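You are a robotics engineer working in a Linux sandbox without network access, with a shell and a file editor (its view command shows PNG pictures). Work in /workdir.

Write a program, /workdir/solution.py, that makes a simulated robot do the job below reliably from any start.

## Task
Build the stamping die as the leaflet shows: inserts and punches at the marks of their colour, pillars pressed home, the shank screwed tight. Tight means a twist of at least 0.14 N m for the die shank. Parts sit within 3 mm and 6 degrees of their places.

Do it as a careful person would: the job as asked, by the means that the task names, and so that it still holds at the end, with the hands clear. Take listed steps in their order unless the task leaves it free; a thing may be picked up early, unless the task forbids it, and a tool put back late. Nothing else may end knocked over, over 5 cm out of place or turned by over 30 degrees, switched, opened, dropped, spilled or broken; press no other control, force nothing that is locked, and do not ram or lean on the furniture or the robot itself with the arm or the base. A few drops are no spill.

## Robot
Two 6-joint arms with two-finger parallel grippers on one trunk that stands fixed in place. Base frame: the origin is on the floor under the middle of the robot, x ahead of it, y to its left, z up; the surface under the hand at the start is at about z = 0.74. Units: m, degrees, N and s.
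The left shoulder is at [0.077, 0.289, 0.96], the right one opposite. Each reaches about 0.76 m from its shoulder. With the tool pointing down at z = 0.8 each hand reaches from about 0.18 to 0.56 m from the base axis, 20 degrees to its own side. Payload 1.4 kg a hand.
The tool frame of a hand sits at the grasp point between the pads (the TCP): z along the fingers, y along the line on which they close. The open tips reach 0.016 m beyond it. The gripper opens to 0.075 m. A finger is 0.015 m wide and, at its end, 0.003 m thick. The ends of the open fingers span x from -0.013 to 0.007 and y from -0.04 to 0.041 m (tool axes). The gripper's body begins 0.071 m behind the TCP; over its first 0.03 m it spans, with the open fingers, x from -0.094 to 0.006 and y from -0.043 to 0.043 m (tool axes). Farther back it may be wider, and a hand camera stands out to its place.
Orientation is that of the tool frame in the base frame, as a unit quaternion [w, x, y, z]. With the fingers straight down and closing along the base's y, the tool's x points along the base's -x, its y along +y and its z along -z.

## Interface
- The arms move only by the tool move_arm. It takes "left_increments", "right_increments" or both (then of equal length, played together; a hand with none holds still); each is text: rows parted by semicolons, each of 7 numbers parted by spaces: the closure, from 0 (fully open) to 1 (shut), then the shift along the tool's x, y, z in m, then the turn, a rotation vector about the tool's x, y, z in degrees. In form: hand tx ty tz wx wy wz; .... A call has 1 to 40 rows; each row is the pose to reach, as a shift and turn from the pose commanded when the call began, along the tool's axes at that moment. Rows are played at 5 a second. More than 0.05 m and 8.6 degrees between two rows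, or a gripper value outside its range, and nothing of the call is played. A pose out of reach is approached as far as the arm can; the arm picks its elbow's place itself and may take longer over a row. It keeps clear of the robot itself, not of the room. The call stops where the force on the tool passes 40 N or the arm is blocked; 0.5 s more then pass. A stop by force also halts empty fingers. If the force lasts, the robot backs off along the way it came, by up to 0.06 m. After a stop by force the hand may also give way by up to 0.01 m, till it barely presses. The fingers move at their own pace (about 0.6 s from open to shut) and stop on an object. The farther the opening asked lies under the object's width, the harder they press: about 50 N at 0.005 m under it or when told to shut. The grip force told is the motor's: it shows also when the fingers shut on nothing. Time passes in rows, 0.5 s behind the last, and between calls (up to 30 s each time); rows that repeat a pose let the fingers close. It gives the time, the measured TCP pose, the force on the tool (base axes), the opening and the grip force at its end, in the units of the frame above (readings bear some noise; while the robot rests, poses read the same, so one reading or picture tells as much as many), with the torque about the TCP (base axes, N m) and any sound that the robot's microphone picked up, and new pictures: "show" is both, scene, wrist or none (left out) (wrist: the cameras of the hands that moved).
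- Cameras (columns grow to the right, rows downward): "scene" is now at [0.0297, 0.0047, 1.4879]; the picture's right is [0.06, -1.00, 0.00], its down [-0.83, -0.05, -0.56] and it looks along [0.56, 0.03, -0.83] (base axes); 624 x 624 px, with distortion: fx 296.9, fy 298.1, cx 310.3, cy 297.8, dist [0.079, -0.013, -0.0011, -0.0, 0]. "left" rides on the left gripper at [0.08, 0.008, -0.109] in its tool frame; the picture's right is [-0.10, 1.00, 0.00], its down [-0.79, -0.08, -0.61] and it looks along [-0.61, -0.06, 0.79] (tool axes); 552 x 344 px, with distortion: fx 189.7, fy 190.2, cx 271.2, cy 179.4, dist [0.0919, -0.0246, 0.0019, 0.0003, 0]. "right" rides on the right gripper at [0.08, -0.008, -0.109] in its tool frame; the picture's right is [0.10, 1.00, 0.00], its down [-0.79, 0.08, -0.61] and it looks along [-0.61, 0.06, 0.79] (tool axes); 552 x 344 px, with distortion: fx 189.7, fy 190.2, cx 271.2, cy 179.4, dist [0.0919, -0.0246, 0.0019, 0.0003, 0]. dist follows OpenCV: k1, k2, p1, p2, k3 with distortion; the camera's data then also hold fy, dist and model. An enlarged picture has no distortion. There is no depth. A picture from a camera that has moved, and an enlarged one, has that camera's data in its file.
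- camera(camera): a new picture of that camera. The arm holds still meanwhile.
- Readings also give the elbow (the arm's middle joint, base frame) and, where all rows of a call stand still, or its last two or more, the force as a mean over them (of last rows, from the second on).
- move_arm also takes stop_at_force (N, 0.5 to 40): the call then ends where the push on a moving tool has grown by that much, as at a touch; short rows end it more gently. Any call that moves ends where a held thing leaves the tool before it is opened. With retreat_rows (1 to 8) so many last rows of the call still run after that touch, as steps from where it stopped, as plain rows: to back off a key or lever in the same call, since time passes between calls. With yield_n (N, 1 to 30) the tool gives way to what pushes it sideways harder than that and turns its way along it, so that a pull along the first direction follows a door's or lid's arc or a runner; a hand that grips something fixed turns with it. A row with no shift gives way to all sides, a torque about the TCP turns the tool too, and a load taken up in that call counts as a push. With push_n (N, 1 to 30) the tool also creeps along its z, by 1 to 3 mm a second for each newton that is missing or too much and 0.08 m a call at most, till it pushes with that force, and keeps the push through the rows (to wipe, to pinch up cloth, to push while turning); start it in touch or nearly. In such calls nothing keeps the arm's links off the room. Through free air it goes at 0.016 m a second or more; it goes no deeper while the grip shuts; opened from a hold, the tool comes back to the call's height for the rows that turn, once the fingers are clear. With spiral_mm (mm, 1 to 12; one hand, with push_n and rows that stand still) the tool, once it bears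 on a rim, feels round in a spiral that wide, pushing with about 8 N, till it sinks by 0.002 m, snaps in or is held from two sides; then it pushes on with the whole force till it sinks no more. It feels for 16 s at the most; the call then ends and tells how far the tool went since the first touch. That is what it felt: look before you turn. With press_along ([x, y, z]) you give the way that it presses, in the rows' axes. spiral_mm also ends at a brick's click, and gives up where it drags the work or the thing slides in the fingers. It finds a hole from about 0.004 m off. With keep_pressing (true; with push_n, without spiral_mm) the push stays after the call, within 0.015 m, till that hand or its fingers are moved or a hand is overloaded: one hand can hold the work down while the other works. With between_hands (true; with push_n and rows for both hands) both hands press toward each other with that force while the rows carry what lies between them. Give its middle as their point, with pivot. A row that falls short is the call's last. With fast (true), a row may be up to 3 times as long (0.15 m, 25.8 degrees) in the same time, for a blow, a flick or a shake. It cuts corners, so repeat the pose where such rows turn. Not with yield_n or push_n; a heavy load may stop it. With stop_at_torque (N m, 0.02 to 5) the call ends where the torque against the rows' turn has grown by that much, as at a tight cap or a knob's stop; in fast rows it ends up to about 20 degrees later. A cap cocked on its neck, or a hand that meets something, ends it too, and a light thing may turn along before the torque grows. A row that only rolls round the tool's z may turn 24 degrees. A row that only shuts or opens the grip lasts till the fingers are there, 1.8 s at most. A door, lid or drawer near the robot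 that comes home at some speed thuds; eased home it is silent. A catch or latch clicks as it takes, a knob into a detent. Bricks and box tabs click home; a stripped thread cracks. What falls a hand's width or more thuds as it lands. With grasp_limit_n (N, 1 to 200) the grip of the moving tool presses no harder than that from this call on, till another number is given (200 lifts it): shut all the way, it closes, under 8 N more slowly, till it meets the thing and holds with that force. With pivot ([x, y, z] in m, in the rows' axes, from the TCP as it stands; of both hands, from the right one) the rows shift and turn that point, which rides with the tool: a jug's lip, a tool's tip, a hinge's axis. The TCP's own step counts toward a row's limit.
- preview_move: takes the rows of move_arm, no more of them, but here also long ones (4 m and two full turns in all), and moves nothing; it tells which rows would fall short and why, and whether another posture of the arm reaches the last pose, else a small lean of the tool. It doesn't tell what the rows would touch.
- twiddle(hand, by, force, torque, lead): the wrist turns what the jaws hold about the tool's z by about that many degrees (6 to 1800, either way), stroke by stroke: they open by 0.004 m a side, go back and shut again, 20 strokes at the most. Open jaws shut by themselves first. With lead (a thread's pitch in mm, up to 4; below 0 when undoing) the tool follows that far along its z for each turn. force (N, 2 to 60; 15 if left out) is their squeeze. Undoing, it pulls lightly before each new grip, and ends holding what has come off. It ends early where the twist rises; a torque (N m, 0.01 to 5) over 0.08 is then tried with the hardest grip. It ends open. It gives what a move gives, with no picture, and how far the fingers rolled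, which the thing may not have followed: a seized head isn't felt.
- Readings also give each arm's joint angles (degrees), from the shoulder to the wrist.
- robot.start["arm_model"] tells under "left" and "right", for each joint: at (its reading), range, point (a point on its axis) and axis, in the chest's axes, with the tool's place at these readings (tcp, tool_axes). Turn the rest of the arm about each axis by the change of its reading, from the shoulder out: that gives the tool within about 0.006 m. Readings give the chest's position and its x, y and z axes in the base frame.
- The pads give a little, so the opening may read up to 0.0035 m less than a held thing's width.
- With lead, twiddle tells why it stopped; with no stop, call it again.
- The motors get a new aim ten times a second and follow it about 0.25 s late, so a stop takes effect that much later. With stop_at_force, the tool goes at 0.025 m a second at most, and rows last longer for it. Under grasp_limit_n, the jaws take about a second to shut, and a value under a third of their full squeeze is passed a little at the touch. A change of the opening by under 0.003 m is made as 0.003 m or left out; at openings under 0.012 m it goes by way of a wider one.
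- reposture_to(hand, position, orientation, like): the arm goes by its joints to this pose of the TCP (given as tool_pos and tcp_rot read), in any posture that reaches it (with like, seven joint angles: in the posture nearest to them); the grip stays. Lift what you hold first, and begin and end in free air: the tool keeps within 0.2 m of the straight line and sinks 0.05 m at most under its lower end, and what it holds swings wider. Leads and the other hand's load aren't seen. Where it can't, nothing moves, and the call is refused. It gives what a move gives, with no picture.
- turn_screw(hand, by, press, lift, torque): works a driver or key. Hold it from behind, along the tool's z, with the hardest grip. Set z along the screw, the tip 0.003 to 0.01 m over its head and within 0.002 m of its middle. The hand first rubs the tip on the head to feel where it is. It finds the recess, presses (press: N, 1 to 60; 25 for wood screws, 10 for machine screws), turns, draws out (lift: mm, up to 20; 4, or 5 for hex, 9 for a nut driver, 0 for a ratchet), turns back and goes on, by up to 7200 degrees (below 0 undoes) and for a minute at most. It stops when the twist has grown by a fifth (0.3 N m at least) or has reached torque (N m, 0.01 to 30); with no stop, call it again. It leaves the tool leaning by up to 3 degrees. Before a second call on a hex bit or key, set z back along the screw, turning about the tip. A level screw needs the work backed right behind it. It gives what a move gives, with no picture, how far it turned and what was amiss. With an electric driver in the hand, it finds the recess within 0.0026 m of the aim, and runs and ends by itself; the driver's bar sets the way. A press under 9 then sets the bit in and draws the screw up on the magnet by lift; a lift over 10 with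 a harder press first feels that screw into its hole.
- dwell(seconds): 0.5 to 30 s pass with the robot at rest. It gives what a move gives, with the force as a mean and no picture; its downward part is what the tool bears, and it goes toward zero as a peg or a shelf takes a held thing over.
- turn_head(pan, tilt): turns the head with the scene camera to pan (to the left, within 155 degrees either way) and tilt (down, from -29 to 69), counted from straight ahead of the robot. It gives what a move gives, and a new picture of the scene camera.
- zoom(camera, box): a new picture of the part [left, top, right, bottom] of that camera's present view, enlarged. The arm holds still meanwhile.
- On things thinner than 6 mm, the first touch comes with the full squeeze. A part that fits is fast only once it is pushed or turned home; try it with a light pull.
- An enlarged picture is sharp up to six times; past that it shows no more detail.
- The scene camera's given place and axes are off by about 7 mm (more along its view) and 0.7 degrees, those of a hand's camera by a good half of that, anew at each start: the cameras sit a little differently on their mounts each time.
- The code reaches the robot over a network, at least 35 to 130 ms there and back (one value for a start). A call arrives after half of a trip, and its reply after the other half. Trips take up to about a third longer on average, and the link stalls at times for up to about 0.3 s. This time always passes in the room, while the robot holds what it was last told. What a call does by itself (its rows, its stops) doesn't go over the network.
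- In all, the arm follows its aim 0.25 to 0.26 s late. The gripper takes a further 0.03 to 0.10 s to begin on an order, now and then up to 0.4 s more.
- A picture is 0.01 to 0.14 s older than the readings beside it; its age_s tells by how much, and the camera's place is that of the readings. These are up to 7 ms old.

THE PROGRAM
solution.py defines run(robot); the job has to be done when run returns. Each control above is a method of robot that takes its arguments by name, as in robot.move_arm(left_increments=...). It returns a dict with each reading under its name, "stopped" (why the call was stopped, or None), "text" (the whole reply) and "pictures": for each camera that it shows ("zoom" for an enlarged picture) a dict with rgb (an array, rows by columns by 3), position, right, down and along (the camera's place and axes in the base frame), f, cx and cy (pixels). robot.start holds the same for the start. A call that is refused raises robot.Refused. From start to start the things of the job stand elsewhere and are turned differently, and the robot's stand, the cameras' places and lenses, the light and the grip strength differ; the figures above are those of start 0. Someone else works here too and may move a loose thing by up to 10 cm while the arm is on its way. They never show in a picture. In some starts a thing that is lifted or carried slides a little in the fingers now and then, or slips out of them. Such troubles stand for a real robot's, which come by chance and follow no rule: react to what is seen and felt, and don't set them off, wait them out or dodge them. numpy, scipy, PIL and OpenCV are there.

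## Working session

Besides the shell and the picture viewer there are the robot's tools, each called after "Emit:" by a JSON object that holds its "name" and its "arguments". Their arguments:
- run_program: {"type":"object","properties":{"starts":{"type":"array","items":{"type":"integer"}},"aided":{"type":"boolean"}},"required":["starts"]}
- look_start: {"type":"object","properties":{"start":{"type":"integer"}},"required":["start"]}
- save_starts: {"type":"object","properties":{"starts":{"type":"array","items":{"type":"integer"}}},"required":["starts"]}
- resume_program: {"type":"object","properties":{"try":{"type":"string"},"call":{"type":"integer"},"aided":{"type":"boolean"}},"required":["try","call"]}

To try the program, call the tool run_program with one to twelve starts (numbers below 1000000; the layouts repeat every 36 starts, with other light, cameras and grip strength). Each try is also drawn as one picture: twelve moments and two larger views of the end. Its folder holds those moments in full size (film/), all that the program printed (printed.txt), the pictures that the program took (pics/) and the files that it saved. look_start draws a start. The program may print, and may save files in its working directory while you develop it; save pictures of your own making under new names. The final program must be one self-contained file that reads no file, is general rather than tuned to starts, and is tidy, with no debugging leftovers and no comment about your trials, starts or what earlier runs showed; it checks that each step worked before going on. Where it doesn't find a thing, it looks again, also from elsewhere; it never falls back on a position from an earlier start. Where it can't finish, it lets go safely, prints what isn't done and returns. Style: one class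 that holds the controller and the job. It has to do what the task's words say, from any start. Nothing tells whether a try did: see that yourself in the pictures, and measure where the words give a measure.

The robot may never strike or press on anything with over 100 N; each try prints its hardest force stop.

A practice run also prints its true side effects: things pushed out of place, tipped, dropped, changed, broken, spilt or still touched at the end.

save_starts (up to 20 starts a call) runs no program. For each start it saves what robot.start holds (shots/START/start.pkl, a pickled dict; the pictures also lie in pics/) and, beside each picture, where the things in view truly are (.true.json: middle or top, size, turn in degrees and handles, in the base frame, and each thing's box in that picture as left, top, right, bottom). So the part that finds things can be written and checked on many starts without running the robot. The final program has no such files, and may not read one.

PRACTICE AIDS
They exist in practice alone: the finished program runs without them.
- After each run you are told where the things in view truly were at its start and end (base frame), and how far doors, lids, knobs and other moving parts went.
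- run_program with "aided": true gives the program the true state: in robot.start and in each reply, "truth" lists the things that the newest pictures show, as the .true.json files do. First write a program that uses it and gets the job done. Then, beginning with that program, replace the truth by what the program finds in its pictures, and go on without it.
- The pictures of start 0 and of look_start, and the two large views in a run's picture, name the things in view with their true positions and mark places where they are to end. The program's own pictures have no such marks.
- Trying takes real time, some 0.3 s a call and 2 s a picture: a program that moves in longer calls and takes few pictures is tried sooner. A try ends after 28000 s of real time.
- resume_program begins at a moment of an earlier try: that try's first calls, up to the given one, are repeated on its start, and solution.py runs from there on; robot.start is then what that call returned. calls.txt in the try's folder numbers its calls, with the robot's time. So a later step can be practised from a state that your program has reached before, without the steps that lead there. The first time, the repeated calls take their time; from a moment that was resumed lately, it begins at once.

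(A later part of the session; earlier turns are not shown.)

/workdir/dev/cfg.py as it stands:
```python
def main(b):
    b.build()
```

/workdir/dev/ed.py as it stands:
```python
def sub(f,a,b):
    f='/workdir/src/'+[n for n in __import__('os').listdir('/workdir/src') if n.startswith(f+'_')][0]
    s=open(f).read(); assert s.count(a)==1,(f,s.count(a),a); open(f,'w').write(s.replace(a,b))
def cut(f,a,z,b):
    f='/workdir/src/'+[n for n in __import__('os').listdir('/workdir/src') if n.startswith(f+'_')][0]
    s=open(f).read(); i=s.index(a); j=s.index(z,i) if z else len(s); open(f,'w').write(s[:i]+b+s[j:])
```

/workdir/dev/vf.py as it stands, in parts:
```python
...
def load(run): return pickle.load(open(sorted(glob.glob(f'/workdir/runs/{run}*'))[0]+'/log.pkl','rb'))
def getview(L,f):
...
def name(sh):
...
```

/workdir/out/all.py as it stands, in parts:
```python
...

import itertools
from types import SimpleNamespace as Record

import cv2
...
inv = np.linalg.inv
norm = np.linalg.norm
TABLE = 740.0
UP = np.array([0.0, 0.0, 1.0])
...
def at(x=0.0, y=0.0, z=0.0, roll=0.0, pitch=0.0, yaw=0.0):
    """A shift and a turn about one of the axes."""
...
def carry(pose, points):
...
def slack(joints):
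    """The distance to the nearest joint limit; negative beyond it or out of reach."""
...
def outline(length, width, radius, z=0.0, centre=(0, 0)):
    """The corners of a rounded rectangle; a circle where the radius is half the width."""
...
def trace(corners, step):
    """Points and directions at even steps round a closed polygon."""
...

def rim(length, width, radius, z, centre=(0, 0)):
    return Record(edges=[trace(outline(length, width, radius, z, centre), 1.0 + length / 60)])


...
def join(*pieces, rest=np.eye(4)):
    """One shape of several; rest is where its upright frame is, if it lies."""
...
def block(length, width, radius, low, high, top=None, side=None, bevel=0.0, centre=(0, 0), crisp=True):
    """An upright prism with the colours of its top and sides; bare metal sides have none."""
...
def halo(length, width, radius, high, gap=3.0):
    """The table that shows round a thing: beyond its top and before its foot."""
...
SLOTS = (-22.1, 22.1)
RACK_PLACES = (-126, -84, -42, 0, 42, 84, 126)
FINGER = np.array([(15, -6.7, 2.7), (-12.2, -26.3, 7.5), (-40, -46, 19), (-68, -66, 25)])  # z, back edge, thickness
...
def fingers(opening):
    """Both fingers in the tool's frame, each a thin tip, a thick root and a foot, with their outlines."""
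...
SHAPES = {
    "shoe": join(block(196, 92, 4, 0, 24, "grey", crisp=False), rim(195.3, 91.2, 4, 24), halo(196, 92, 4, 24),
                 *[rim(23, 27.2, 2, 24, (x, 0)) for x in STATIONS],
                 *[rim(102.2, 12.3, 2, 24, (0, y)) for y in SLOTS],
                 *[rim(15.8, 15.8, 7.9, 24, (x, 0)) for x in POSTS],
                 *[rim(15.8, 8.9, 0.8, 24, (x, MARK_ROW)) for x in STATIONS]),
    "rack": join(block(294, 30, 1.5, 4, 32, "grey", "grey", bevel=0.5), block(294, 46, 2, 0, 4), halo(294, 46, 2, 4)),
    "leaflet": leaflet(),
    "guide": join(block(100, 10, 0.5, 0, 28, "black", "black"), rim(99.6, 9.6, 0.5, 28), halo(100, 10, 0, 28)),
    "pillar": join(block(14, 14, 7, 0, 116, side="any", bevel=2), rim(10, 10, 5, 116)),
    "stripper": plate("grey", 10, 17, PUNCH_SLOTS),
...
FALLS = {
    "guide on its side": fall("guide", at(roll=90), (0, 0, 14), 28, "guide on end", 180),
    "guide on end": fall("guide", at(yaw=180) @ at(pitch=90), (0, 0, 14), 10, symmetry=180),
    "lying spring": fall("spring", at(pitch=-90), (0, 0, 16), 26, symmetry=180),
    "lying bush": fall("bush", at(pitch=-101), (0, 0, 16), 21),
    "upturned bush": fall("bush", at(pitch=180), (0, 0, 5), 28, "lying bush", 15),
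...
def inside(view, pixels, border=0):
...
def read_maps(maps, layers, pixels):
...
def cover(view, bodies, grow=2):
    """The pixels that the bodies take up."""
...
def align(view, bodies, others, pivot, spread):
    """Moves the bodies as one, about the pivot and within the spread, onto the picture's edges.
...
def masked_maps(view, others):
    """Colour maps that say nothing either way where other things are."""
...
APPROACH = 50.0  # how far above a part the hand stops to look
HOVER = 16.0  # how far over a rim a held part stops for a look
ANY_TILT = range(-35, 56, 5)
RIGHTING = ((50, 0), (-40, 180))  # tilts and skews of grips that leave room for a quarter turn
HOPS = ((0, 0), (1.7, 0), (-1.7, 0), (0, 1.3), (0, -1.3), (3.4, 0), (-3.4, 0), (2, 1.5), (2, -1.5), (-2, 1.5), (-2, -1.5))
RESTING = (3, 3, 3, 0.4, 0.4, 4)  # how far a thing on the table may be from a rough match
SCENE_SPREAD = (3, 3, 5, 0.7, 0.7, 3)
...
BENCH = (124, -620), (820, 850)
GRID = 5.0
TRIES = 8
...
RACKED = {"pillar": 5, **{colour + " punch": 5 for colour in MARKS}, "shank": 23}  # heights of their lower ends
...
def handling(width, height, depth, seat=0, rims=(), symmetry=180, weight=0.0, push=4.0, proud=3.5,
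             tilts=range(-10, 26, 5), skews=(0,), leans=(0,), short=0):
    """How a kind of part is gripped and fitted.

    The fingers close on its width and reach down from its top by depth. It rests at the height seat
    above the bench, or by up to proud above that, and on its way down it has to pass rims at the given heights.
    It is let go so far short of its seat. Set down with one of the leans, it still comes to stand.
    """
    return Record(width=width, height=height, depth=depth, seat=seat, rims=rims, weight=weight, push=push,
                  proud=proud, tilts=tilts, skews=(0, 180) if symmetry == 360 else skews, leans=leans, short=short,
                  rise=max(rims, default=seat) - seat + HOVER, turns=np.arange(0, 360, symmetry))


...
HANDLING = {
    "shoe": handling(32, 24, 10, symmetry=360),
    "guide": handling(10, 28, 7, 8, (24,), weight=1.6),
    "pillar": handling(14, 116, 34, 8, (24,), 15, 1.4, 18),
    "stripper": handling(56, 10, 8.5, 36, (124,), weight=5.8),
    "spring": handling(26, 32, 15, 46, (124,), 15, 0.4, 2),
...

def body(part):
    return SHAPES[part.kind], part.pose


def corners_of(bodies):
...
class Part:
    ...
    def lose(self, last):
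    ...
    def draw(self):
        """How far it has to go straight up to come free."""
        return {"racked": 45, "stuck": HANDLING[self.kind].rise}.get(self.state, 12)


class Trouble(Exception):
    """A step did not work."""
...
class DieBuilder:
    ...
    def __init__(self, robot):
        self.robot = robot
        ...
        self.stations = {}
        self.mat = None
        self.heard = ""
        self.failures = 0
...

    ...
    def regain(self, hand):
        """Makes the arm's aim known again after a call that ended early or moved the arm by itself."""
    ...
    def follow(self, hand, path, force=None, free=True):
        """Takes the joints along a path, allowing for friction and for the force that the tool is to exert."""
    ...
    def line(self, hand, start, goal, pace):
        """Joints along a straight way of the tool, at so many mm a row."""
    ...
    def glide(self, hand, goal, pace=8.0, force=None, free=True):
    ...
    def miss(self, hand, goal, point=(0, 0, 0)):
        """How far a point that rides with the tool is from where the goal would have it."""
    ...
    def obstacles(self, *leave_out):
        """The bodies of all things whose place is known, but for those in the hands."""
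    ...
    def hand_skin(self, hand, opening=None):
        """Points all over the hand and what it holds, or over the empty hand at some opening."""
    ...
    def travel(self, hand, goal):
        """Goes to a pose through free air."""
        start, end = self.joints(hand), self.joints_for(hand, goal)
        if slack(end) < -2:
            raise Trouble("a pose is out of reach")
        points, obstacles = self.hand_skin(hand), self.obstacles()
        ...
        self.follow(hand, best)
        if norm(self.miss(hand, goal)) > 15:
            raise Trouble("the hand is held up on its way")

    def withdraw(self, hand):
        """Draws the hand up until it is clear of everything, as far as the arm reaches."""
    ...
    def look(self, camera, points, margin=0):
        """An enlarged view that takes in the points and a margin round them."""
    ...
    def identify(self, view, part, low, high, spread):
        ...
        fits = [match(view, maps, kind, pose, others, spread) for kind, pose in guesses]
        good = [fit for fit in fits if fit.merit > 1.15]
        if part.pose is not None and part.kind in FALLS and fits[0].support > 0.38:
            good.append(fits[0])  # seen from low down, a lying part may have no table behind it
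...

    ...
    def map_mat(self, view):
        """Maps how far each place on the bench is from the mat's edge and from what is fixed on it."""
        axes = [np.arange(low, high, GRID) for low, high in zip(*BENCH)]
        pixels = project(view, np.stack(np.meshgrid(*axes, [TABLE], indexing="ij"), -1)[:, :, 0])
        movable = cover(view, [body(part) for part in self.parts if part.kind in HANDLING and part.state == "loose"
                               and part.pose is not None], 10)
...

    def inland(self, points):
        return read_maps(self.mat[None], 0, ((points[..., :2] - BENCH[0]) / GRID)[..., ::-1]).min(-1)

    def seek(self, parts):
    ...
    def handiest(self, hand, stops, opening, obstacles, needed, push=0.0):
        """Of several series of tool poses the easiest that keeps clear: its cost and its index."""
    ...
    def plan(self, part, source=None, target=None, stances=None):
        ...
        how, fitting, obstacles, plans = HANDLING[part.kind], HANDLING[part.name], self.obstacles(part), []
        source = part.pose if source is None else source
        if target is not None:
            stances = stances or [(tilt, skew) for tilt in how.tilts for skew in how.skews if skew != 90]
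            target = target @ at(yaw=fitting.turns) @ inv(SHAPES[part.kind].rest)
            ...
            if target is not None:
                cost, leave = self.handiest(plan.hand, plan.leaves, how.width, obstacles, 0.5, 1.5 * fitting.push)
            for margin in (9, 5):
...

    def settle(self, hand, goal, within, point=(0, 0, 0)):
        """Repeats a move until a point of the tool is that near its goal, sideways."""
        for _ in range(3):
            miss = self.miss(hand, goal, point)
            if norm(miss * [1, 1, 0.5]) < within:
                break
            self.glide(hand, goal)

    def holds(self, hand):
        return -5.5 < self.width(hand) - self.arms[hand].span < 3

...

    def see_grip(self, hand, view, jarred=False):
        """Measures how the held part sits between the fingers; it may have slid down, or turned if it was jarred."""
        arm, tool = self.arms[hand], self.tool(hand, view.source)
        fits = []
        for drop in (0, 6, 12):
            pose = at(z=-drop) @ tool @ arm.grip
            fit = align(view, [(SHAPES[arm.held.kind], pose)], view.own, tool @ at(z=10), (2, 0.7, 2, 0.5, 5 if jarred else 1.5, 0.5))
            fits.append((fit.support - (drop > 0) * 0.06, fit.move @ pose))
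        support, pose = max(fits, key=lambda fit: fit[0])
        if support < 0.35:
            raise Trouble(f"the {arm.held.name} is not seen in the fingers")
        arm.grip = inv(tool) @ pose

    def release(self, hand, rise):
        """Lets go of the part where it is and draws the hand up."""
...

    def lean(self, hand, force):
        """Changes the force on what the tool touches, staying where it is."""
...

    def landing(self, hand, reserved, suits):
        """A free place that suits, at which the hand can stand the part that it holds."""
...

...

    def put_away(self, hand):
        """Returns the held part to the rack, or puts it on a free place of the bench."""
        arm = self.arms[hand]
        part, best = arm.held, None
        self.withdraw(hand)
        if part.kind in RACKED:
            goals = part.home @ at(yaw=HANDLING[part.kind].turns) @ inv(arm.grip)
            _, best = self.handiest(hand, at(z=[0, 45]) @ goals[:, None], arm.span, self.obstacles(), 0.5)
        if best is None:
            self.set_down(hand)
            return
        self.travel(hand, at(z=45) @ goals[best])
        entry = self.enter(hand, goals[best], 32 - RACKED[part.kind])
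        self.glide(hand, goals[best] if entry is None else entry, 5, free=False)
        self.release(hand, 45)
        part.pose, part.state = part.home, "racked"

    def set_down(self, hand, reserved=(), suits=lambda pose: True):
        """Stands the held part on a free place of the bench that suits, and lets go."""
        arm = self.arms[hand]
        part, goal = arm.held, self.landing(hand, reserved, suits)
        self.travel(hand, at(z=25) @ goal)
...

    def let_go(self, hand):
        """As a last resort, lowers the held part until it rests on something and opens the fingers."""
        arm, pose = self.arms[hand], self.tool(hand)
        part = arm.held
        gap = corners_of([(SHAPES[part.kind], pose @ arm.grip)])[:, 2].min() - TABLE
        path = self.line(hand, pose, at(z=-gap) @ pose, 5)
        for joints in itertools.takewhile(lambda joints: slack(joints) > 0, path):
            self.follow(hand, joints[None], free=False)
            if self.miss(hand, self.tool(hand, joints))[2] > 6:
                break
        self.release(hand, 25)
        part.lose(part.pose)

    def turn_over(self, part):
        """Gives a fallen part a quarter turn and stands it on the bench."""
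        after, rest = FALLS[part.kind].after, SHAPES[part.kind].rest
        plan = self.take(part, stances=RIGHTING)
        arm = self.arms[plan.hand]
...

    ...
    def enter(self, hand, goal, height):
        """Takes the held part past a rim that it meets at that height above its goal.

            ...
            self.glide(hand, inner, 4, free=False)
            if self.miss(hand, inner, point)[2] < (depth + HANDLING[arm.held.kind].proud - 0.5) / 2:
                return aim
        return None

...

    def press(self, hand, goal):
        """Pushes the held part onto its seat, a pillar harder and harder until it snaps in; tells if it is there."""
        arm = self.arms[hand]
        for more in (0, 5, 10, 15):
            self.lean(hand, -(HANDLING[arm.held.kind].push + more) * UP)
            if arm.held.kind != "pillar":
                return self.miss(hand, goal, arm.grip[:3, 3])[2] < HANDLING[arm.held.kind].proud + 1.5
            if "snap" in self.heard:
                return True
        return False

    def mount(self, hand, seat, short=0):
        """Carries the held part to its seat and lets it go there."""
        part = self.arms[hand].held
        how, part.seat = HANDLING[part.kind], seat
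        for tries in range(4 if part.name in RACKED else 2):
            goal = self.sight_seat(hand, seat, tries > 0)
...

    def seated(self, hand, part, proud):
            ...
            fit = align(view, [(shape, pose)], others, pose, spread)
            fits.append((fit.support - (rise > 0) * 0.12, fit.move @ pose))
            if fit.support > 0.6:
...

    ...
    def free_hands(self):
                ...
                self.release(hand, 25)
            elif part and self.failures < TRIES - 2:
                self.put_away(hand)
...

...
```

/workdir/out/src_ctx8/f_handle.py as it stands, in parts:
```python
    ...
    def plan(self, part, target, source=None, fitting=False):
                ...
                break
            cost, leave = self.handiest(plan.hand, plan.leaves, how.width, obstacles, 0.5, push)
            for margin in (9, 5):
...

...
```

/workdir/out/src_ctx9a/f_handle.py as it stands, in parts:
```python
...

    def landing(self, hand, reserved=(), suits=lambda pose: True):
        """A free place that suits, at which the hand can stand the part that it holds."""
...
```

```bash
cd /workdir; for d in runs/04[45]_*; do grep -E "(seated|press|enter) guide" $d/trace.txt 2>/dev/null | sed -E 's/np.float64//g; s/ +/ /g; s/\[ /[/g' | grep -v -E "enter guide (left|right) \[-?0\. -?0\. -?0\.\]" | grep -E "False|None|s0.*s0|enter" | cut -c1-190 | sed "s/^/${d#runs/} /"; done | head -60
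```

```text
044_start2 [202 t396 f311] enter guide left [-1.7 0. -0. ]
044_start36 [234 t463 f283] press guide False '' 4.0 [-0.1 -1.4 11.3]
044_start4 [236 t484 f281] enter guide left [-1.7 0. -0.1]
044_start41 [231 t434 f273] enter guide left [1.6 0. -0.5]
045_start17 [248 t482 f316] enter guide left [1.7 -0. -0.3]
045_start17 [275 t515 f331] seated guide True [-0.1 -0.4 -0.9 0.1 -0. 0.1] s0.49 [-1.1 -0.3 -7.3 0.2 0.4 0.1] s0.50 [-2. 0.7 -0.2 -0.8 -1.2 0.3] s0.48
045_start2 [179 t360 f281] press guide False '' 4.0 [-0.1 0.1 9.2]
045_start2 [235 t430 f296] enter guide left [-3.4 0. -0.1]
045_start37 [204 t393 f275] enter guide left [-0. 1.3 0. ]
045_start37 [211 t400 f278] seated guide False [0.1 0.4 -0.3 -0.1 0. 0.1] s0.55 [1.1 -0.7 7. -0.3 -1.8 0.1] s0.72
045_start37 [215 t408 f282] seated guide False [0. -0.3 5.4 0.1 -0.2 -0.3] s0.47 [1.2 -1.3 3.6 1.9 0.6 -0.3] s0.55 [1. -0.9 -5.3 1.6 1.1 -0.7] s0.53
045_start37 [225 t433 f295] seated guide False [-0. -0.4 4.2 0.1 0.1 0.1] s0.45 [1.1 -1.3 3.1 2. 0.8 -0.3] s0.55 [-0.3 -0.1 -4.2 1.5 -0. -0. ] s0.51
045_start37 [235 t460 f308] seated guide True [0.2 -0.3 0. 0.1 -0. -0. ] s0.42 [2.7 -1.7 -4.4 1.4 -0.8 -0.6] s0.53 [1. 0.6 -5.9 -1.1 -1.1 0. ] s0.46
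045_start37 [271 t525 f325] seated guide False [0.1 0.5 -0.7 -0.2 0. 0. ] s0.53 [1.1 -0.5 6.9 -0.5 -0.9 -0.1] s0.72
045_start40 [218 t452 f264] enter guide left [1.6 -0. -0.6]
045_start40 [220 t454 f264] press guide False '' 4.0 [-2.3 0.7 9.2]
045_start40 [268 t524 f299] seated guide True [0. -0. -1.6 0. -0. 0.2] s0.45 [0.5 -0.3 -3.1 1.5 -9.7 -0.8] s0.57 [-0. -1.2 -5.3 1.3 -2.1 0.1] s0.50
045_start43 [275 t554 f290] enter guide left [-1.6 -0. 0.4]
045_start43 [282 t560 f294] seated guide True [-0.1 -0.4 -1.1 0.1 0. 0. ] s0.47 [-0.2 0.9 -4.1 -0.3 8.8 -0. ] s0.46 [0.3 0.9 -0.5 -0.1 1.2 -0.1] s0.52
045_start44 [216 t432 f276] seated guide True [-0. -0.1 -1.2 0. 0. 0.1] s0.48 [-0.6 0.7 -5.4 -1.9 6.1 -0.1] s0.49 [-1.2 0.2 -12.7 -1.8 9.3 -0.9] s0.47
045_start46 [230 t445 f309] press guide False '' 4.0 [-0. 0.4 7.7]
045_start46 [238 t454 f313] press guide False '' 4.0 [-1. -1.1 5.7]
045_start47 [269 t538 f289] enter guide left [0. 1.3 -0. ]
```

```bash
cd /workdir; ALL=1 dev/tg 045_start37 196 215 150 | cut -d' ' -f1,4-; ALL=1 dev/tg 045_start46 220 240 150| cut -d' ' -f1,4-; python3 dev/vf.py 045_start37 276 277 277r 324
```

```text
[196 glide [-0.6 0. 0.1] C 61.1
[197 glide [-0.5 -1.5 10. ] C 57.9
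[198 glide [-0.9 1.3 -1.2] C 59.7
[199 glide [ 0. 1.7 -0.3] 60.6
[200 glide [-0.2 -0.9 0.2] 61.1
[201 glide [1. 0.3 0.4] 61.2
[202 glide [ 0.1 -0.5 10.1] C 58.0
[203 glide [-0.5 0.2 0. ] C 61.0
[204 glide [ 1.7 -0.8 -0.3] C 47.6
[204 enter guide left [-0. 1.3 0. ]
[205 glide [ 0.7 -1.8 -0.2] C 42.7
[206 lean [-0. -0. -4.] [284.1 67.8 781.9] [-0.5, 0.3, 3.2]
[206 press guide True '' 4.0 [ 1.4 -2.3 -1. ]
[207 lean [0. 0. 0.] [284. 67.5 782.5] [0.0, 1.4, -0.9]
[209 glide [ 0.4 -1.3 0.5] 75.0
[211 see_die [ 0.2 0.7 1.2 -0.1 0.1 0.1] s0.66
[211 seated guide False [ 0.1 0.4 -0.3 -0.1 0. 0.1] s0.55 [ 1.1 -0.7 7. -0.3 -1.8 0.1] s0.72
[213 travel [ 1.9 -1.6 3.1] 
[215 see_die [ 0.2 2.3 0.6 -0.1 0.2 0.4] s0.66
[215 seated guide False [ 0. -0.3 5.4 0.1 -0.2 -0.3] s0.47 [ 1.2 -1.3 3.6 1.9 0.6 -0.3] s0.55 [ 1. -0.9 -5.3 1.6 1.1 -0.7] s0.53
[220 glide [-1.5 -0.3 -1.6] 48.3
[220 take guide left cost 0.76 tilt 10 open 28
[221 travel [-0.3 -2.4 -0.6] 
[222 see_grip [-4.1 -0.4 0.1 -0. -0.2 0. ] s0.72 [-2.9 -0.6 -3.7 0.4 -2.7 -0.1] s0.79 [-3.3 -1. -1.6 0.1 -0.4 -0.1] s0.63
[222 see_die [ 1.8 0.5 1.6 -0.2 -0.3 -0.2] s0.65
[223 glide [ 1.5 -2.1 -1.8] 72.0
[224 glide [ 0.7 -2. -1.2] 67.6
[225 glide [ 0.6 -1.4 -0.5] 68.3
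[226 glide [-0. -1.8 0.7] 69.5
[227 glide [0. 2. 1.5] 70.3
[228 glide [-0.4 1.7 4.4] C 59.2
[228 enter guide left [-0. 0. 0.]
[229 glide [-0.3 1.3 8.3] C 58.1
[230 lean [-0. -0. -4.] [269.6 72.7 797.5] [1.2, -1.4, 3.4]
[230 press guide False '' 4.0 [-0. 0.4 7.7]
[231 glide [0.2 0.8 1.2] C 83.0
[232 travel [ 0.1 1.4 -0.4] 
[233 see_grip [ 0.1 0. 0.9 0. -1.2 0.1] s0.87 [ 0. -0. -2.5 0. -2.3 -0.1] s0.79 [-0.3 0.1 1. -0.1 -4.2 0.2] s0.73
[233 see_die [ 0.5 -0.9 2.1 -0.3 -0.2 0.2] s0.72
[234 glide [-0.9 1.2 -0.1] 75.0
[235 glide [-0. -0.4 0.5] 70.6
[236 glide [-0.9 0.3 1.8] C 57.9
[236 enter guide left [-0. 0. 0.]
[237 glide [-1.2 0. 6.4] C 57.5
[238 lean [-0. -0. -4.] [269.6 71.6 796.8] [2.1, -2.8, 4.1]
[238 press guide False '' 4.0 [-1. -1.1 5.7]
[239 glide [1.4 0.8 0.2] C 83.3
[239 !! mount the guide does not go in
[240 glide [-0.4 -0.2 -0.6] C 102.7
[240 landing guide [464. 280. 740.] [-1. 67. 50. 77. 0. -4.]
```

View /workdir/out/m.png

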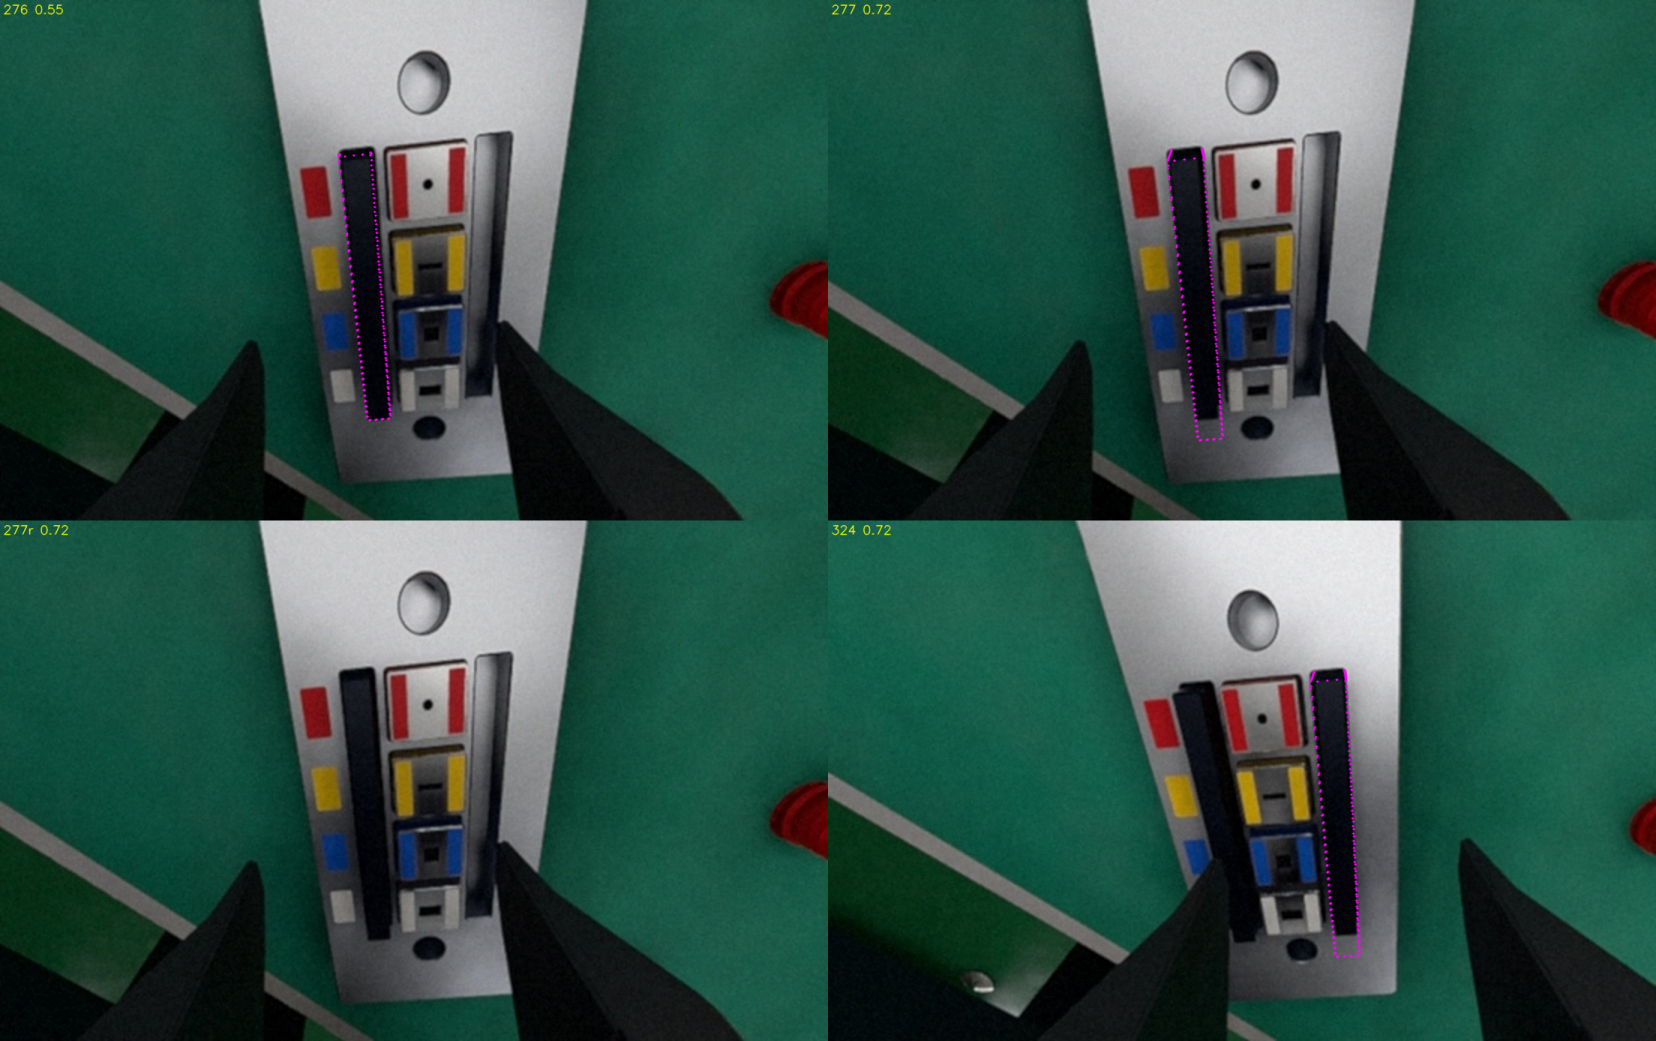

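```bash
cd /workdir/dev; cat > ge.py <<'E'
from vf import *
import harness; AL=harness._align
P=join(SHAPES['guide'],*[rim(0.2, 9.6, 0, 28, (x, 0)) for x in (-49.7, 49.7)])
for run in sorted(glob.glob('/workdir/runs/04[45]_*')):
    run=run.split('/')[-1]
    try: L=pickle.load(open(f'/workdir/runs/{run}/log.pkl','rb'))
    except Exception: continue
    A=[(i,f) for i,f in enumerate(L['fits']) if f['by']=='seated' and name(f['bodies'][0][0])=='guide' and f['spread'][0]==.5]
    for i,f in A:
        v=getview(L,f); seat=f['bodies'][0][1]; o=[]
        for rise,spread in [(0,f['spread'])]+[(r,(1.5,1.5,4,2,4,1)) for r in(8,18)]:
            pose=seat@at(z=rise); r=AL(v,[(P,pose)],f['others'],pose,spread)
            maps=masked_maps(v,f['others']); 
            o.append((round(r.support,2),round((corners_of([(P,r.move@pose)])-corners_of([(P,seat)]))[:,2].max(),1)))
        print(run,i,round(f['support'],2),*[f'{a:.2f}/{b:.1f}' for a,b in o],sep='  ')
E
python3 ge.py
```

```text
045_start17  317  0.74  0.70/-0.7  0.75/2.9  0.54/27.2
045_start17  328  0.49  0.58/-1.0  0.57/2.6  0.56/3.5
045_start2  286  0.62  0.65/-0.6  0.66/3.7  0.64/4.2
045_start2  297  0.74  0.75/-0.5  0.73/2.0  0.71/6.3
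045_start37  276  0.55  0.54/-0.0  0.64/15.3  0.69/22.6
045_start37  279  0.47  0.47/-0.6  0.49/3.9  0.51/14.8
045_start37  292  0.45  0.46/-0.9  0.53/2.9  0.53/13.4
045_start37  305  0.42  0.48/0.0  0.54/3.4  0.52/5.7
045_start37  323  0.53  0.63/-1.1  0.64/15.1  0.69/21.0
045_start37  326  0.69  0.73/-0.6  0.73/1.1  0.73/4.3
045_start40  296  0.45  0.46/-1.3  0.57/2.1  0.45/16.4
045_start40  309  0.68  0.73/-1.5  0.72/2.5  0.61/6.3
045_start43  280  0.6  0.67/-1.8  0.65/1.8  0.63/3.7
045_start43  291  0.47  0.50/-0.7  0.48/13.5  0.51/16.1
045_start44  273  0.48  0.53/-0.8  0.58/2.6  0.53/28.0
045_start44  286  0.72  0.67/-0.9  0.74/2.8  0.54/21.1
045_start46  299  0.74  0.77/-1.3  0.75/0.8  0.60/18.5
045_start46  340  0.81  0.84/-1.2  0.83/0.5  0.67/19.9
045_start47  279  0.74  0.77/-1.3  0.76/1.4  0.74/3.8
045_start47  290  0.78  0.75/-0.8  0.77/3.0  0.54/18.4
```

```bash
cd /workdir/dev; cat > e1.py <<'E'
from ed import *
sub('b','''def rim(length, width, radius, z, centre=(0, 0)):
    return Record(edges=[trace(outline(length, width, radius, z, centre), 1.0 + length / 60)])
''','''def rim(length, width, radius, z, centre=(0, 0), density=1):
    return Record(edges=[trace(outline(length, width, radius, z, centre), (1.0 + length / 60) / density)])
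''')
sub('b','''rim(99.6, 9.6, 0.5, 28), halo(100, 10, 0, 28)),
    "pillar": join(block(14, 14, 7, 0, 116, side="any", bevel=2), rim(10, 10, 5, 116)),''','''rim(99.6, 9.6, 0.5, 28), halo(100, 10, 0, 28),
                  *[rim(0.2, 9.6, 0, 28, (x, 0)) for x in (-49.7, 49.7)]),
    "pillar": join(block(14, 14, 7, 0, 116, side="any", bevel=2), rim(10, 10, 5, 116, density=2),
                   rim(13.8, 13.8, 6.9, 0, density=2)),''')
sub('d','''HOVER = 16.0  # how far over a rim a held part stops for a look
''','''HOVER = 16.0  # how far over a rim a held part stops for a look, at least
DRAW = 50.0  # how far a part is drawn up out of the rack
''')
sub('d','''rise=max(rims, default=seat) - seat + HOVER, turns''','''rise=max(rims, default=seat) - seat + max(HOVER, 0.75 * depth), turns''')
sub('d','''{"racked": 45,''','''{"racked": DRAW,''')
sub('d','''        self.mat = None
''','''        self.mat, self.clutter = None, None
''')
sub('e','''        good = [fit for fit in fits if fit.merit > 1.15]
''','''        good = [fit for fit in fits if fit.merit > 1.15 and not (fit.kind in FALLS and self.cluttered(fit.pose))]
''')
sub('e','''        """Maps how far each place on the bench is from the mat's edge and from what is fixed on it."""
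''','''        """Maps where things show that are none of the job's, and how far each place is from the mat's edge."""
''')
sub('e','''        movable = cover(''','''        strange = (view.colours[0] < 0.5) & ~cover(view, self.obstacles() + view.own, 10)
        self.clutter = cv2.dilate(np.uint8(read_maps(strange[None], 0, pixels) & inside(view, pixels)), None)
        movable = cover(''')
sub('e','''        return read_maps(self.mat[None], 0, ((points[..., :2] - BENCH[0]) / GRID)[..., ::-1]).min(-1)
''','''        return read_bench(self.mat, points).min(-1)

    def cluttered(self, pose):
        return self.clutter is not None and read_bench(self.clutter, pose[:3, 3])
''')
sub('d','''def body(part):''','''def read_bench(layer, points):
    """The values of a map of the bench at these points."""
    return read_maps(layer[None], 0, ((points[..., :2] - BENCH[0]) / GRID)[..., ::-1])


def body(part):''')
cut('f','    def see_grip(','    def release(','''    def see_grip(self, hand, view, jarred=False):
        """Measures how the held part sits between the fingers; it may have slid down, or turned if it was jarred."""
        arm, tool = self.arms[hand], self.tool(hand, view.source)
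        spread, fits = (2, 0.7, 2, 0.5, 5 if jarred else 1.5, 0.5), []
        for drop in np.arange(0, max(HANDLING[arm.held.kind].depth - 6, 13), 6):
            pose = at(z=-drop) @ tool @ arm.grip
            fit = align(view, [(SHAPES[arm.held.kind], pose)], view.own, tool @ at(z=10), spread)
            fits.append((fit.support - (drop > 0) * 0.06, fit.move @ pose))
        support, pose = max(fits, key=lambda fit: fit[0])
        if support < 0.35:
            raise Trouble(f"the {arm.held.name} is not seen in the fingers")
        arm.grip = inv(tool) @ pose

''')
cut('f','    def put_away(','    def set_down(','''    def put_away(self, hand):
        """Returns the held part to the rack, or puts it on a free place of the bench."""
        arm = self.arms[hand]
        part, best = arm.held, None
        self.withdraw(hand)
        if part.kind in RACKED:
            self.see_grip(hand, self.look(hand, corners_of([(SHAPES[part.kind], self.tool(hand) @ arm.grip)]), 30), True)
            goals = part.home @ at(yaw=HANDLING[part.kind].turns) @ inv(arm.grip)
            _, best = self.handiest(hand, at(z=[0, DRAW]) @ goals[:, None], arm.span, self.obstacles(), 0.5)
        if best is None:
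            self.set_down(hand)
            return
        self.travel(hand, at(z=DRAW) @ goals[best])
        goal = self.enter(hand, goals[best], RACK_TOP - RACKED[part.kind])
        if goal is None:
            raise Trouble(f"the {part.name} does not go back into the rack")
        self.glide(hand, goal, 5, free=False)
        self.release(hand, DRAW)
        part.pose, part.state = part.home, "racked"

''')
sub('b','''RACK_PLACES = ''','''RACK_TOP = 32
RACK_PLACES = ''')
sub('b','''block(294, 30, 1.5, 4, 32, "grey"''','''block(294, 30, 1.5, 4, RACK_TOP, "grey"''')
cut('f','    def let_go(','    def turn_over(','''    def let_go(self, hand):
        """As a last resort, lowers the held part over free ground until it rests on something, and opens the fingers."""
        arm = self.arms[hand]
        part = arm.held
        self.withdraw(hand)
        with suppress(Trouble):
            self.travel(hand, at(z=25) @ self.landing(hand))
        pose = self.tool(hand)
        gap = carry(pose, self.hand_skin(hand, arm.span))[:, 2].min() - TABLE - 3
        for joints in itertools.takewhile(lambda joints: slack(joints) > 0, self.line(hand, pose, at(z=-gap) @ pose, 5)):
            self.follow(hand, joints[None], free=False)
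            if self.miss(hand, self.tool(hand, joints))[2] > 6:
                break
        self.release(hand, 25)
        part.lose(part.pose)

''')
sub('f','def landing(self, hand, reserved, suits):','def landing(self, hand, reserved=(), suits=lambda pose: True):')
sub('a','import itertools\n','import itertools\nfrom contextlib import suppress\n')
sub('g','''            if self.miss(hand, inner, point)[2] < (depth + HANDLING[arm.held.kind].proud - 0.5) / 2:
                return aim
''','''            miss = self.miss(hand, inner, point)
            if miss[2] < (depth + HANDLING[arm.held.kind].proud - 0.5) / 2 and norm(miss[:2]) < 5:
                return aim
''')
cut('g','    def press(','    def mount(','''    def press(self, hand, goal):
        """Pushes the held part onto its seat, a pillar harder and harder until it snaps in; tells if it is there."""
        arm = self.arms[hand]
        how, point = HANDLING[arm.held.kind], arm.grip[:3, 3]
        self.lean(hand, -how.push * UP)
        if arm.held.kind != "pillar":
            return self.miss(hand, goal, point)[2] < how.proud + 1.5
        for push in PRESS:
            if "snap" not in self.heard and norm(self.miss(hand, goal, point)[:2]) < 7:
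                self.lean(hand, -push * UP)
        return "snap" in self.heard

''')
sub('d','''"pillar": handling(14, 116, 34, 8, (24,), 15, 1.4, 18),''','''"pillar": handling(14, 116, 34, 8, (24,), 15, 1.4, 9),''')
sub('d','''RESTING = ''','''PRESS = (18, 23, 28, 33)  # the pushes tried on a pillar
RESTING = ''')
sub('f','''obstacles, 0.5, 1.5 * fitting.push)''','''obstacles, 0.5, push)''')
sub('f','''        source = part.pose if source is None else source
''','''        source = part.pose if source is None else source
        push = PRESS[2] if part.name == "pillar" else 1.5 * fitting.push
''')
sub('g','''fits.append((fit.support - (rise > 0) * 0.12,''','''fits.append((fit.support - (rise > 0) * 0.18,''')
sub('g','''range(4 if part.name in RACKED else 2)''','''range(4 if part.name in RACKED else 3)''')
sub('h','''            elif part and self.failures < TRIES - 2:''','''            elif part and self.failures < TRIES - 3:''')
E
python3 e1.py; python3 lib.py; grep -n "on the robot's body\|robot's body" ../runs/045_start40/trace.txt; ALL=1 ./tg 045_start40 214 240 170 | cut -d' ' -f1,4-
```

```text
204:[231 t466 f268] TEXT move_arm left hand out of reach, approached as far as the arm can: row 1 (row 1: the arm would meet the robot's body; short by 0.005 m and 1.0 degrees)
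[214 glide [-1. 1.7 0.3] C 61.1
[215 glide [-1.1 -0.1 0.5] 61.3
[216 glide [ 3. -1.8 0.1] 61.0
[217 glide [-1.4 1.3 0. ] 60.8
[218 glide [-0.5 0.9 7. ] C 56.8
[218 enter guide left [ 1.6 -0. -0.6]
[219 glide [-0.3 0.1 9.4] C 54.2
[220 lean [-0. -0. -4.] [301. 64.8 794. ] [0.3, 1.3, 5.4]
[220 press guide False '' 4.0 [-2.3 0.7 9.2]
[221 glide [-1.8 2. -1. ] C 75.8
[222 travel [-1. 1.5 -1. ] 
[223 see_grip [-0.6 -0.1 0.1 0.1 4.1 -0.2] s0.75 [-2.7 -0.3 -3.7 -0.1 2.5 -0.2] s0.67 [-2.1 -0.7 -1.4 -0.2 -6. -0.2] s0.49
[223 see_die [-0.6 -1.7 0.5 0.1 0.3 0.2] s0.67
[224 glide [-1.4 -0.5 0.3] 68.3
[225 glide [-1.3 0.9 -0.4] 62.6
[226 glide [-1.1 0.8 -0.8] 62.2
[227 glide [ 0.9 0.9 -0.4] 62.6
[228 glide [ 0.3 -0.7 -0.5] 62.5
[229 glide [ 0.6 -1.5 0.1] C 49.0
[229 enter guide left [0. 0. 0.]
[230 glide [ 1.4 -0.5 1.1] C 45.1
[231 TEXT move_arm left hand out of reach, approached as far as the arm can: row 1 (row 1: the arm would meet the robot's body; short by 0.005 m and 1.0 degree
[231 !! play a move fell short
[232 regain left True
[233 glide [-0.6 1.4 -2.8] C 81.0
[233 landing guide [444. 180. 740.] [-16. 32. 115. 11. 6. 12.]
[234 travel [-4.7 1.3 -2.2] 
[235 glide [1.3 0.1 1.9] C 34.4
[236 lean [0. 0. 0.] [440.1 184. 774.4] [-1.3, 0.6, -0.9]
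[238 glide [ 5.2 -2.8 2.7] 62.1
[238 put_away left
[239 glide [ 3.5 -1.9 3.1] C 85.2
```

```bash
cd /workdir/dev; cat > e2.py <<'E'
from ed import *
sub('d','''        """Goes to a pose through free air."""
''','''        """Goes to a pose through free air."""
        if self.arms[hand].lost:
            self.regain(hand)
''')
E
python3 e2.py; ALL=1 ./tg 045_start17 394 424 170 | cut -d' ' -f1,4-; ALL=1 ./tg 045_start46 508 516 170 | cut -d' ' -f1,4-;  ALL=1 ./tg 045_start46 42 54 170 | cut -d' ' -f1,4-; python3 - <<'E'
import pickle,numpy as np
np.set_printoptions(precision=1,suppress=True,linewidth=200)
for run,a,b in(('045_start17',399,402),('045_start17',411,415),('045_start46',509,513)):
  L=pickle.load(open(f'/workdir/runs/{run}/log.pkl','rb'))['log']
  for d in L:
    if a<=d['n']<=b and 'left_tool_pos' in d and d['call']=='move_arm':
        h=[k for k in d['args'] if 'incr' in k][0].split('_')[0]
        print(d['n'],h,np.array(d[h+'_tool_pos'])*1000,d[h+'_contact_force'],d[h+'_joint angles'])
E
```

```text
[394 glide [1.4 0.4 2.9] 127.4
[396 see_die [ 0.6 0.1 0.1 -0.1 -0. -0.1] s0.73
[396 seated spring True [ 0. 0.4 -1.2 -0.1 -0. 0. ] s0.79
[396 == STEP fit_part 10 True fail 0
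[399 travel [-0.2 2.3 1.6] 
[401 !! travel the hand is held up on its way
[402 glide [ 0.7 -2.4 11.1] C 112.1
[404 travel [1.1 0.7 2.5] 
[404 free_hands
[407 review [] [] [-1.1 -0.6 0.7 -0.1 0. 0. ] s0.78 5
[409 travel [-0. 0.3 -3. ] 
[410 find_closely bush [707.3 54.5 743.4] [0.79, 0.79, 0.78, 0.78, 0.78, 0.25, 0.27, 0.22, 0.26, 0.26, 0.57, 0.28, 0.29]
[411 glide [-0.1 -1.3 -0. ] 45.9
[412 glide [-0.6 1.4 -2.8] 25.1
[413 glide [-0.1 -2. 8. ] 35.9
[414 glide [-0.4 1.2 0.6] 28.5
[415 glide [3.5 0.4 5. ] 32.9
[415 !! grasp the fingers do not get down to the bush
[416 glide [ 3.9 -2.6 12.1] C 75.0
[418 travel [-0.8 0.9 0.7] 
[418 free_hands
[421 review [] [] [-0.4 0. 0.9 -0.1 0. 0. ] s0.78 5
[423 travel [-1.2 -1.8 -0.3] 
[424 find_closely bush [703.4 55.6 741.8] [0.78, 0.79, 0.79, 0.78, 0.78, 0.23, 0.24, 0.26, 0.29, 0.27, 0.26, 0.27, 0.29]
[508 find_closely yellow punch [480.2 -56.9 744.1] [0.8]
[509 glide [1.2 0.9 0.7] 93.7
[510 glide [-0.4 -1.2 -2.4] 74.6
[511 glide [-1.7 0.6 -1.8] 75.2
[512 glide [ 0.1 -1.3 0.5] 77.5
[513 glide [-1.8 -1.5 -4.8] 72.2
[513 !! grasp the fingers do not get down to the yellow punch
[514 glide [0.1 0.7 1.4] C 103.6
[516 travel [ 1. 0.3 -0.6] 
[516 free_hands
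[43 travel [-0.1 -0.3 0.1] 
[44 find_closely bush [323.3 27.5 741.8] [0.79, 0.78, 0.77, 0.78, 0.79]
[46 glide [-0.7 -1. 0.2] 45.0
[47 glide [ 0.1 0.5 -0.6] 26.2
[48 grasp bush w 19.7
[49 glide [ 0.7 0.7 -0.2] 37.7
[49 landing bush [224. -80. 740.] [-64. 54. 75. 51. 1. -8.]
[50 TEXT move_arm stopped in row 6 (left hand): the held thing left the tool; the commanded pose is now the measured one
[50 !! play stopped in row 6 (left hand): the held thing left the tool; the commanded pose is now the measured one
[51 regain left False
[52 lean [0. 0. 0.] [272.1 -40.1 786.4] [-0.8, -0.4, -1.9]
[54 glide [-0.8 -0.4 -0.1] C 66.1
399 right [ 126.2 -594.1 1006.6] [0.7, 0.3, 0.1] [-72.5, 12.4, 0.0, 84.6, 79.7, 92.9, -23.0]
400 left [654.5 383.5 910.5] [-3.3, -0.5, -1.7] [-7.8, 55.1, 0.0, 45.0, 42.3, 89.3, -5.6]
401 left [697.5  49.4 812.1] [4.0, -2.2, -0.2] [21.3, 74.6, 0.0, 36.9, 17.0, 89.8, 1.8]
402 left [697.8  47.3 863.4] [-3.2, 0.7, 0.5] [21.5, 71.2, 0.0, 32.6, 23.6, 89.9, 1.9]
411 left [708.2  44.3 797. ] [1.7, -1.4, -0.6] [22.1, 81.0, 0.0, 28.3, 18.0, 93.8, 5.1]
412 left [707.9  47.  776.2] [2.8, -1.5, -0.4] [21.8, 82.1, 0.0, 30.8, 14.3, 93.5, 5.2]
413 left [708.2  43.6 787.2] [2.3, -0.4, 0.0] [22.1, 80.4, 0.0, 32.2, 13.7, 93.5, 5.2]
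414 left [708.   46.8 779.7] [-3.5, 1.6, 0.7] [21.8, 81.4, 0.0, 31.4, 14.2, 93.1, 5.0]
415 left [711.8  46.1 784.2] [4.2, -1.9, -0.3] [21.8, 82.2, 0.0, 29.4, 14.6, 93.7, 5.2]
509 right [489.7 -36.8 841.1] [0.0, 0.5, 0.6] [32.6, 53.1, 0.0, 58.2, 57.5, 81.2, -54.9]
510 right [488.3 -38.7 821.8] [-2.3, -1.4, -1.1] [32.5, 53.8, 0.0, 61.3, 54.0, 81.1, -55.0]
511 right [486.9 -36.9 822.4] [-0.2, 0.5, 0.0] [32.8, 53.8, 0.0, 61.3, 54.1, 81.1, -55.0]
512 right [488.8 -38.9 824.7] [-0.7, 0.3, -1.2] [32.6, 53.8, 0.0, 60.7, 54.7, 81.4, -55.1]
513 right [486.9 -39.  819.3] [-2.8, -2.4, -0.4] [32.6, 53.8, 0.0, 61.9, 53.6, 81.2, -55.0]
```

```bash
cd /workdir/dev; cat > e3.py <<'E'
from ed import *
cut('f','    def settle(','    def holds(','''    def settle(self, hand, goal, within, point=(0, 0, 0)):
        """Repeats a move until a point of the tool is about that near its goal, asking a little less each time."""
        for leeway in (1, 1.2, 1.5, 2, 2.5):
            if norm(self.miss(hand, goal, point) * [1, 1, 0.5]) < within * leeway:
                break
            self.glide(hand, goal)

''')
sub('d','''        if norm(self.miss(hand, goal)) > 15:''','''        if norm(self.miss(hand, goal)) > 22:''')
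E
python3 e3.py; python3 lib.py; cat cfg.py; cat ../solution.py
```

```text
def main(b):
    b.build()
import sys
sys.path.insert(0, '/workdir/dev')
import harness
def run(robot):
    harness.run(robot)
```

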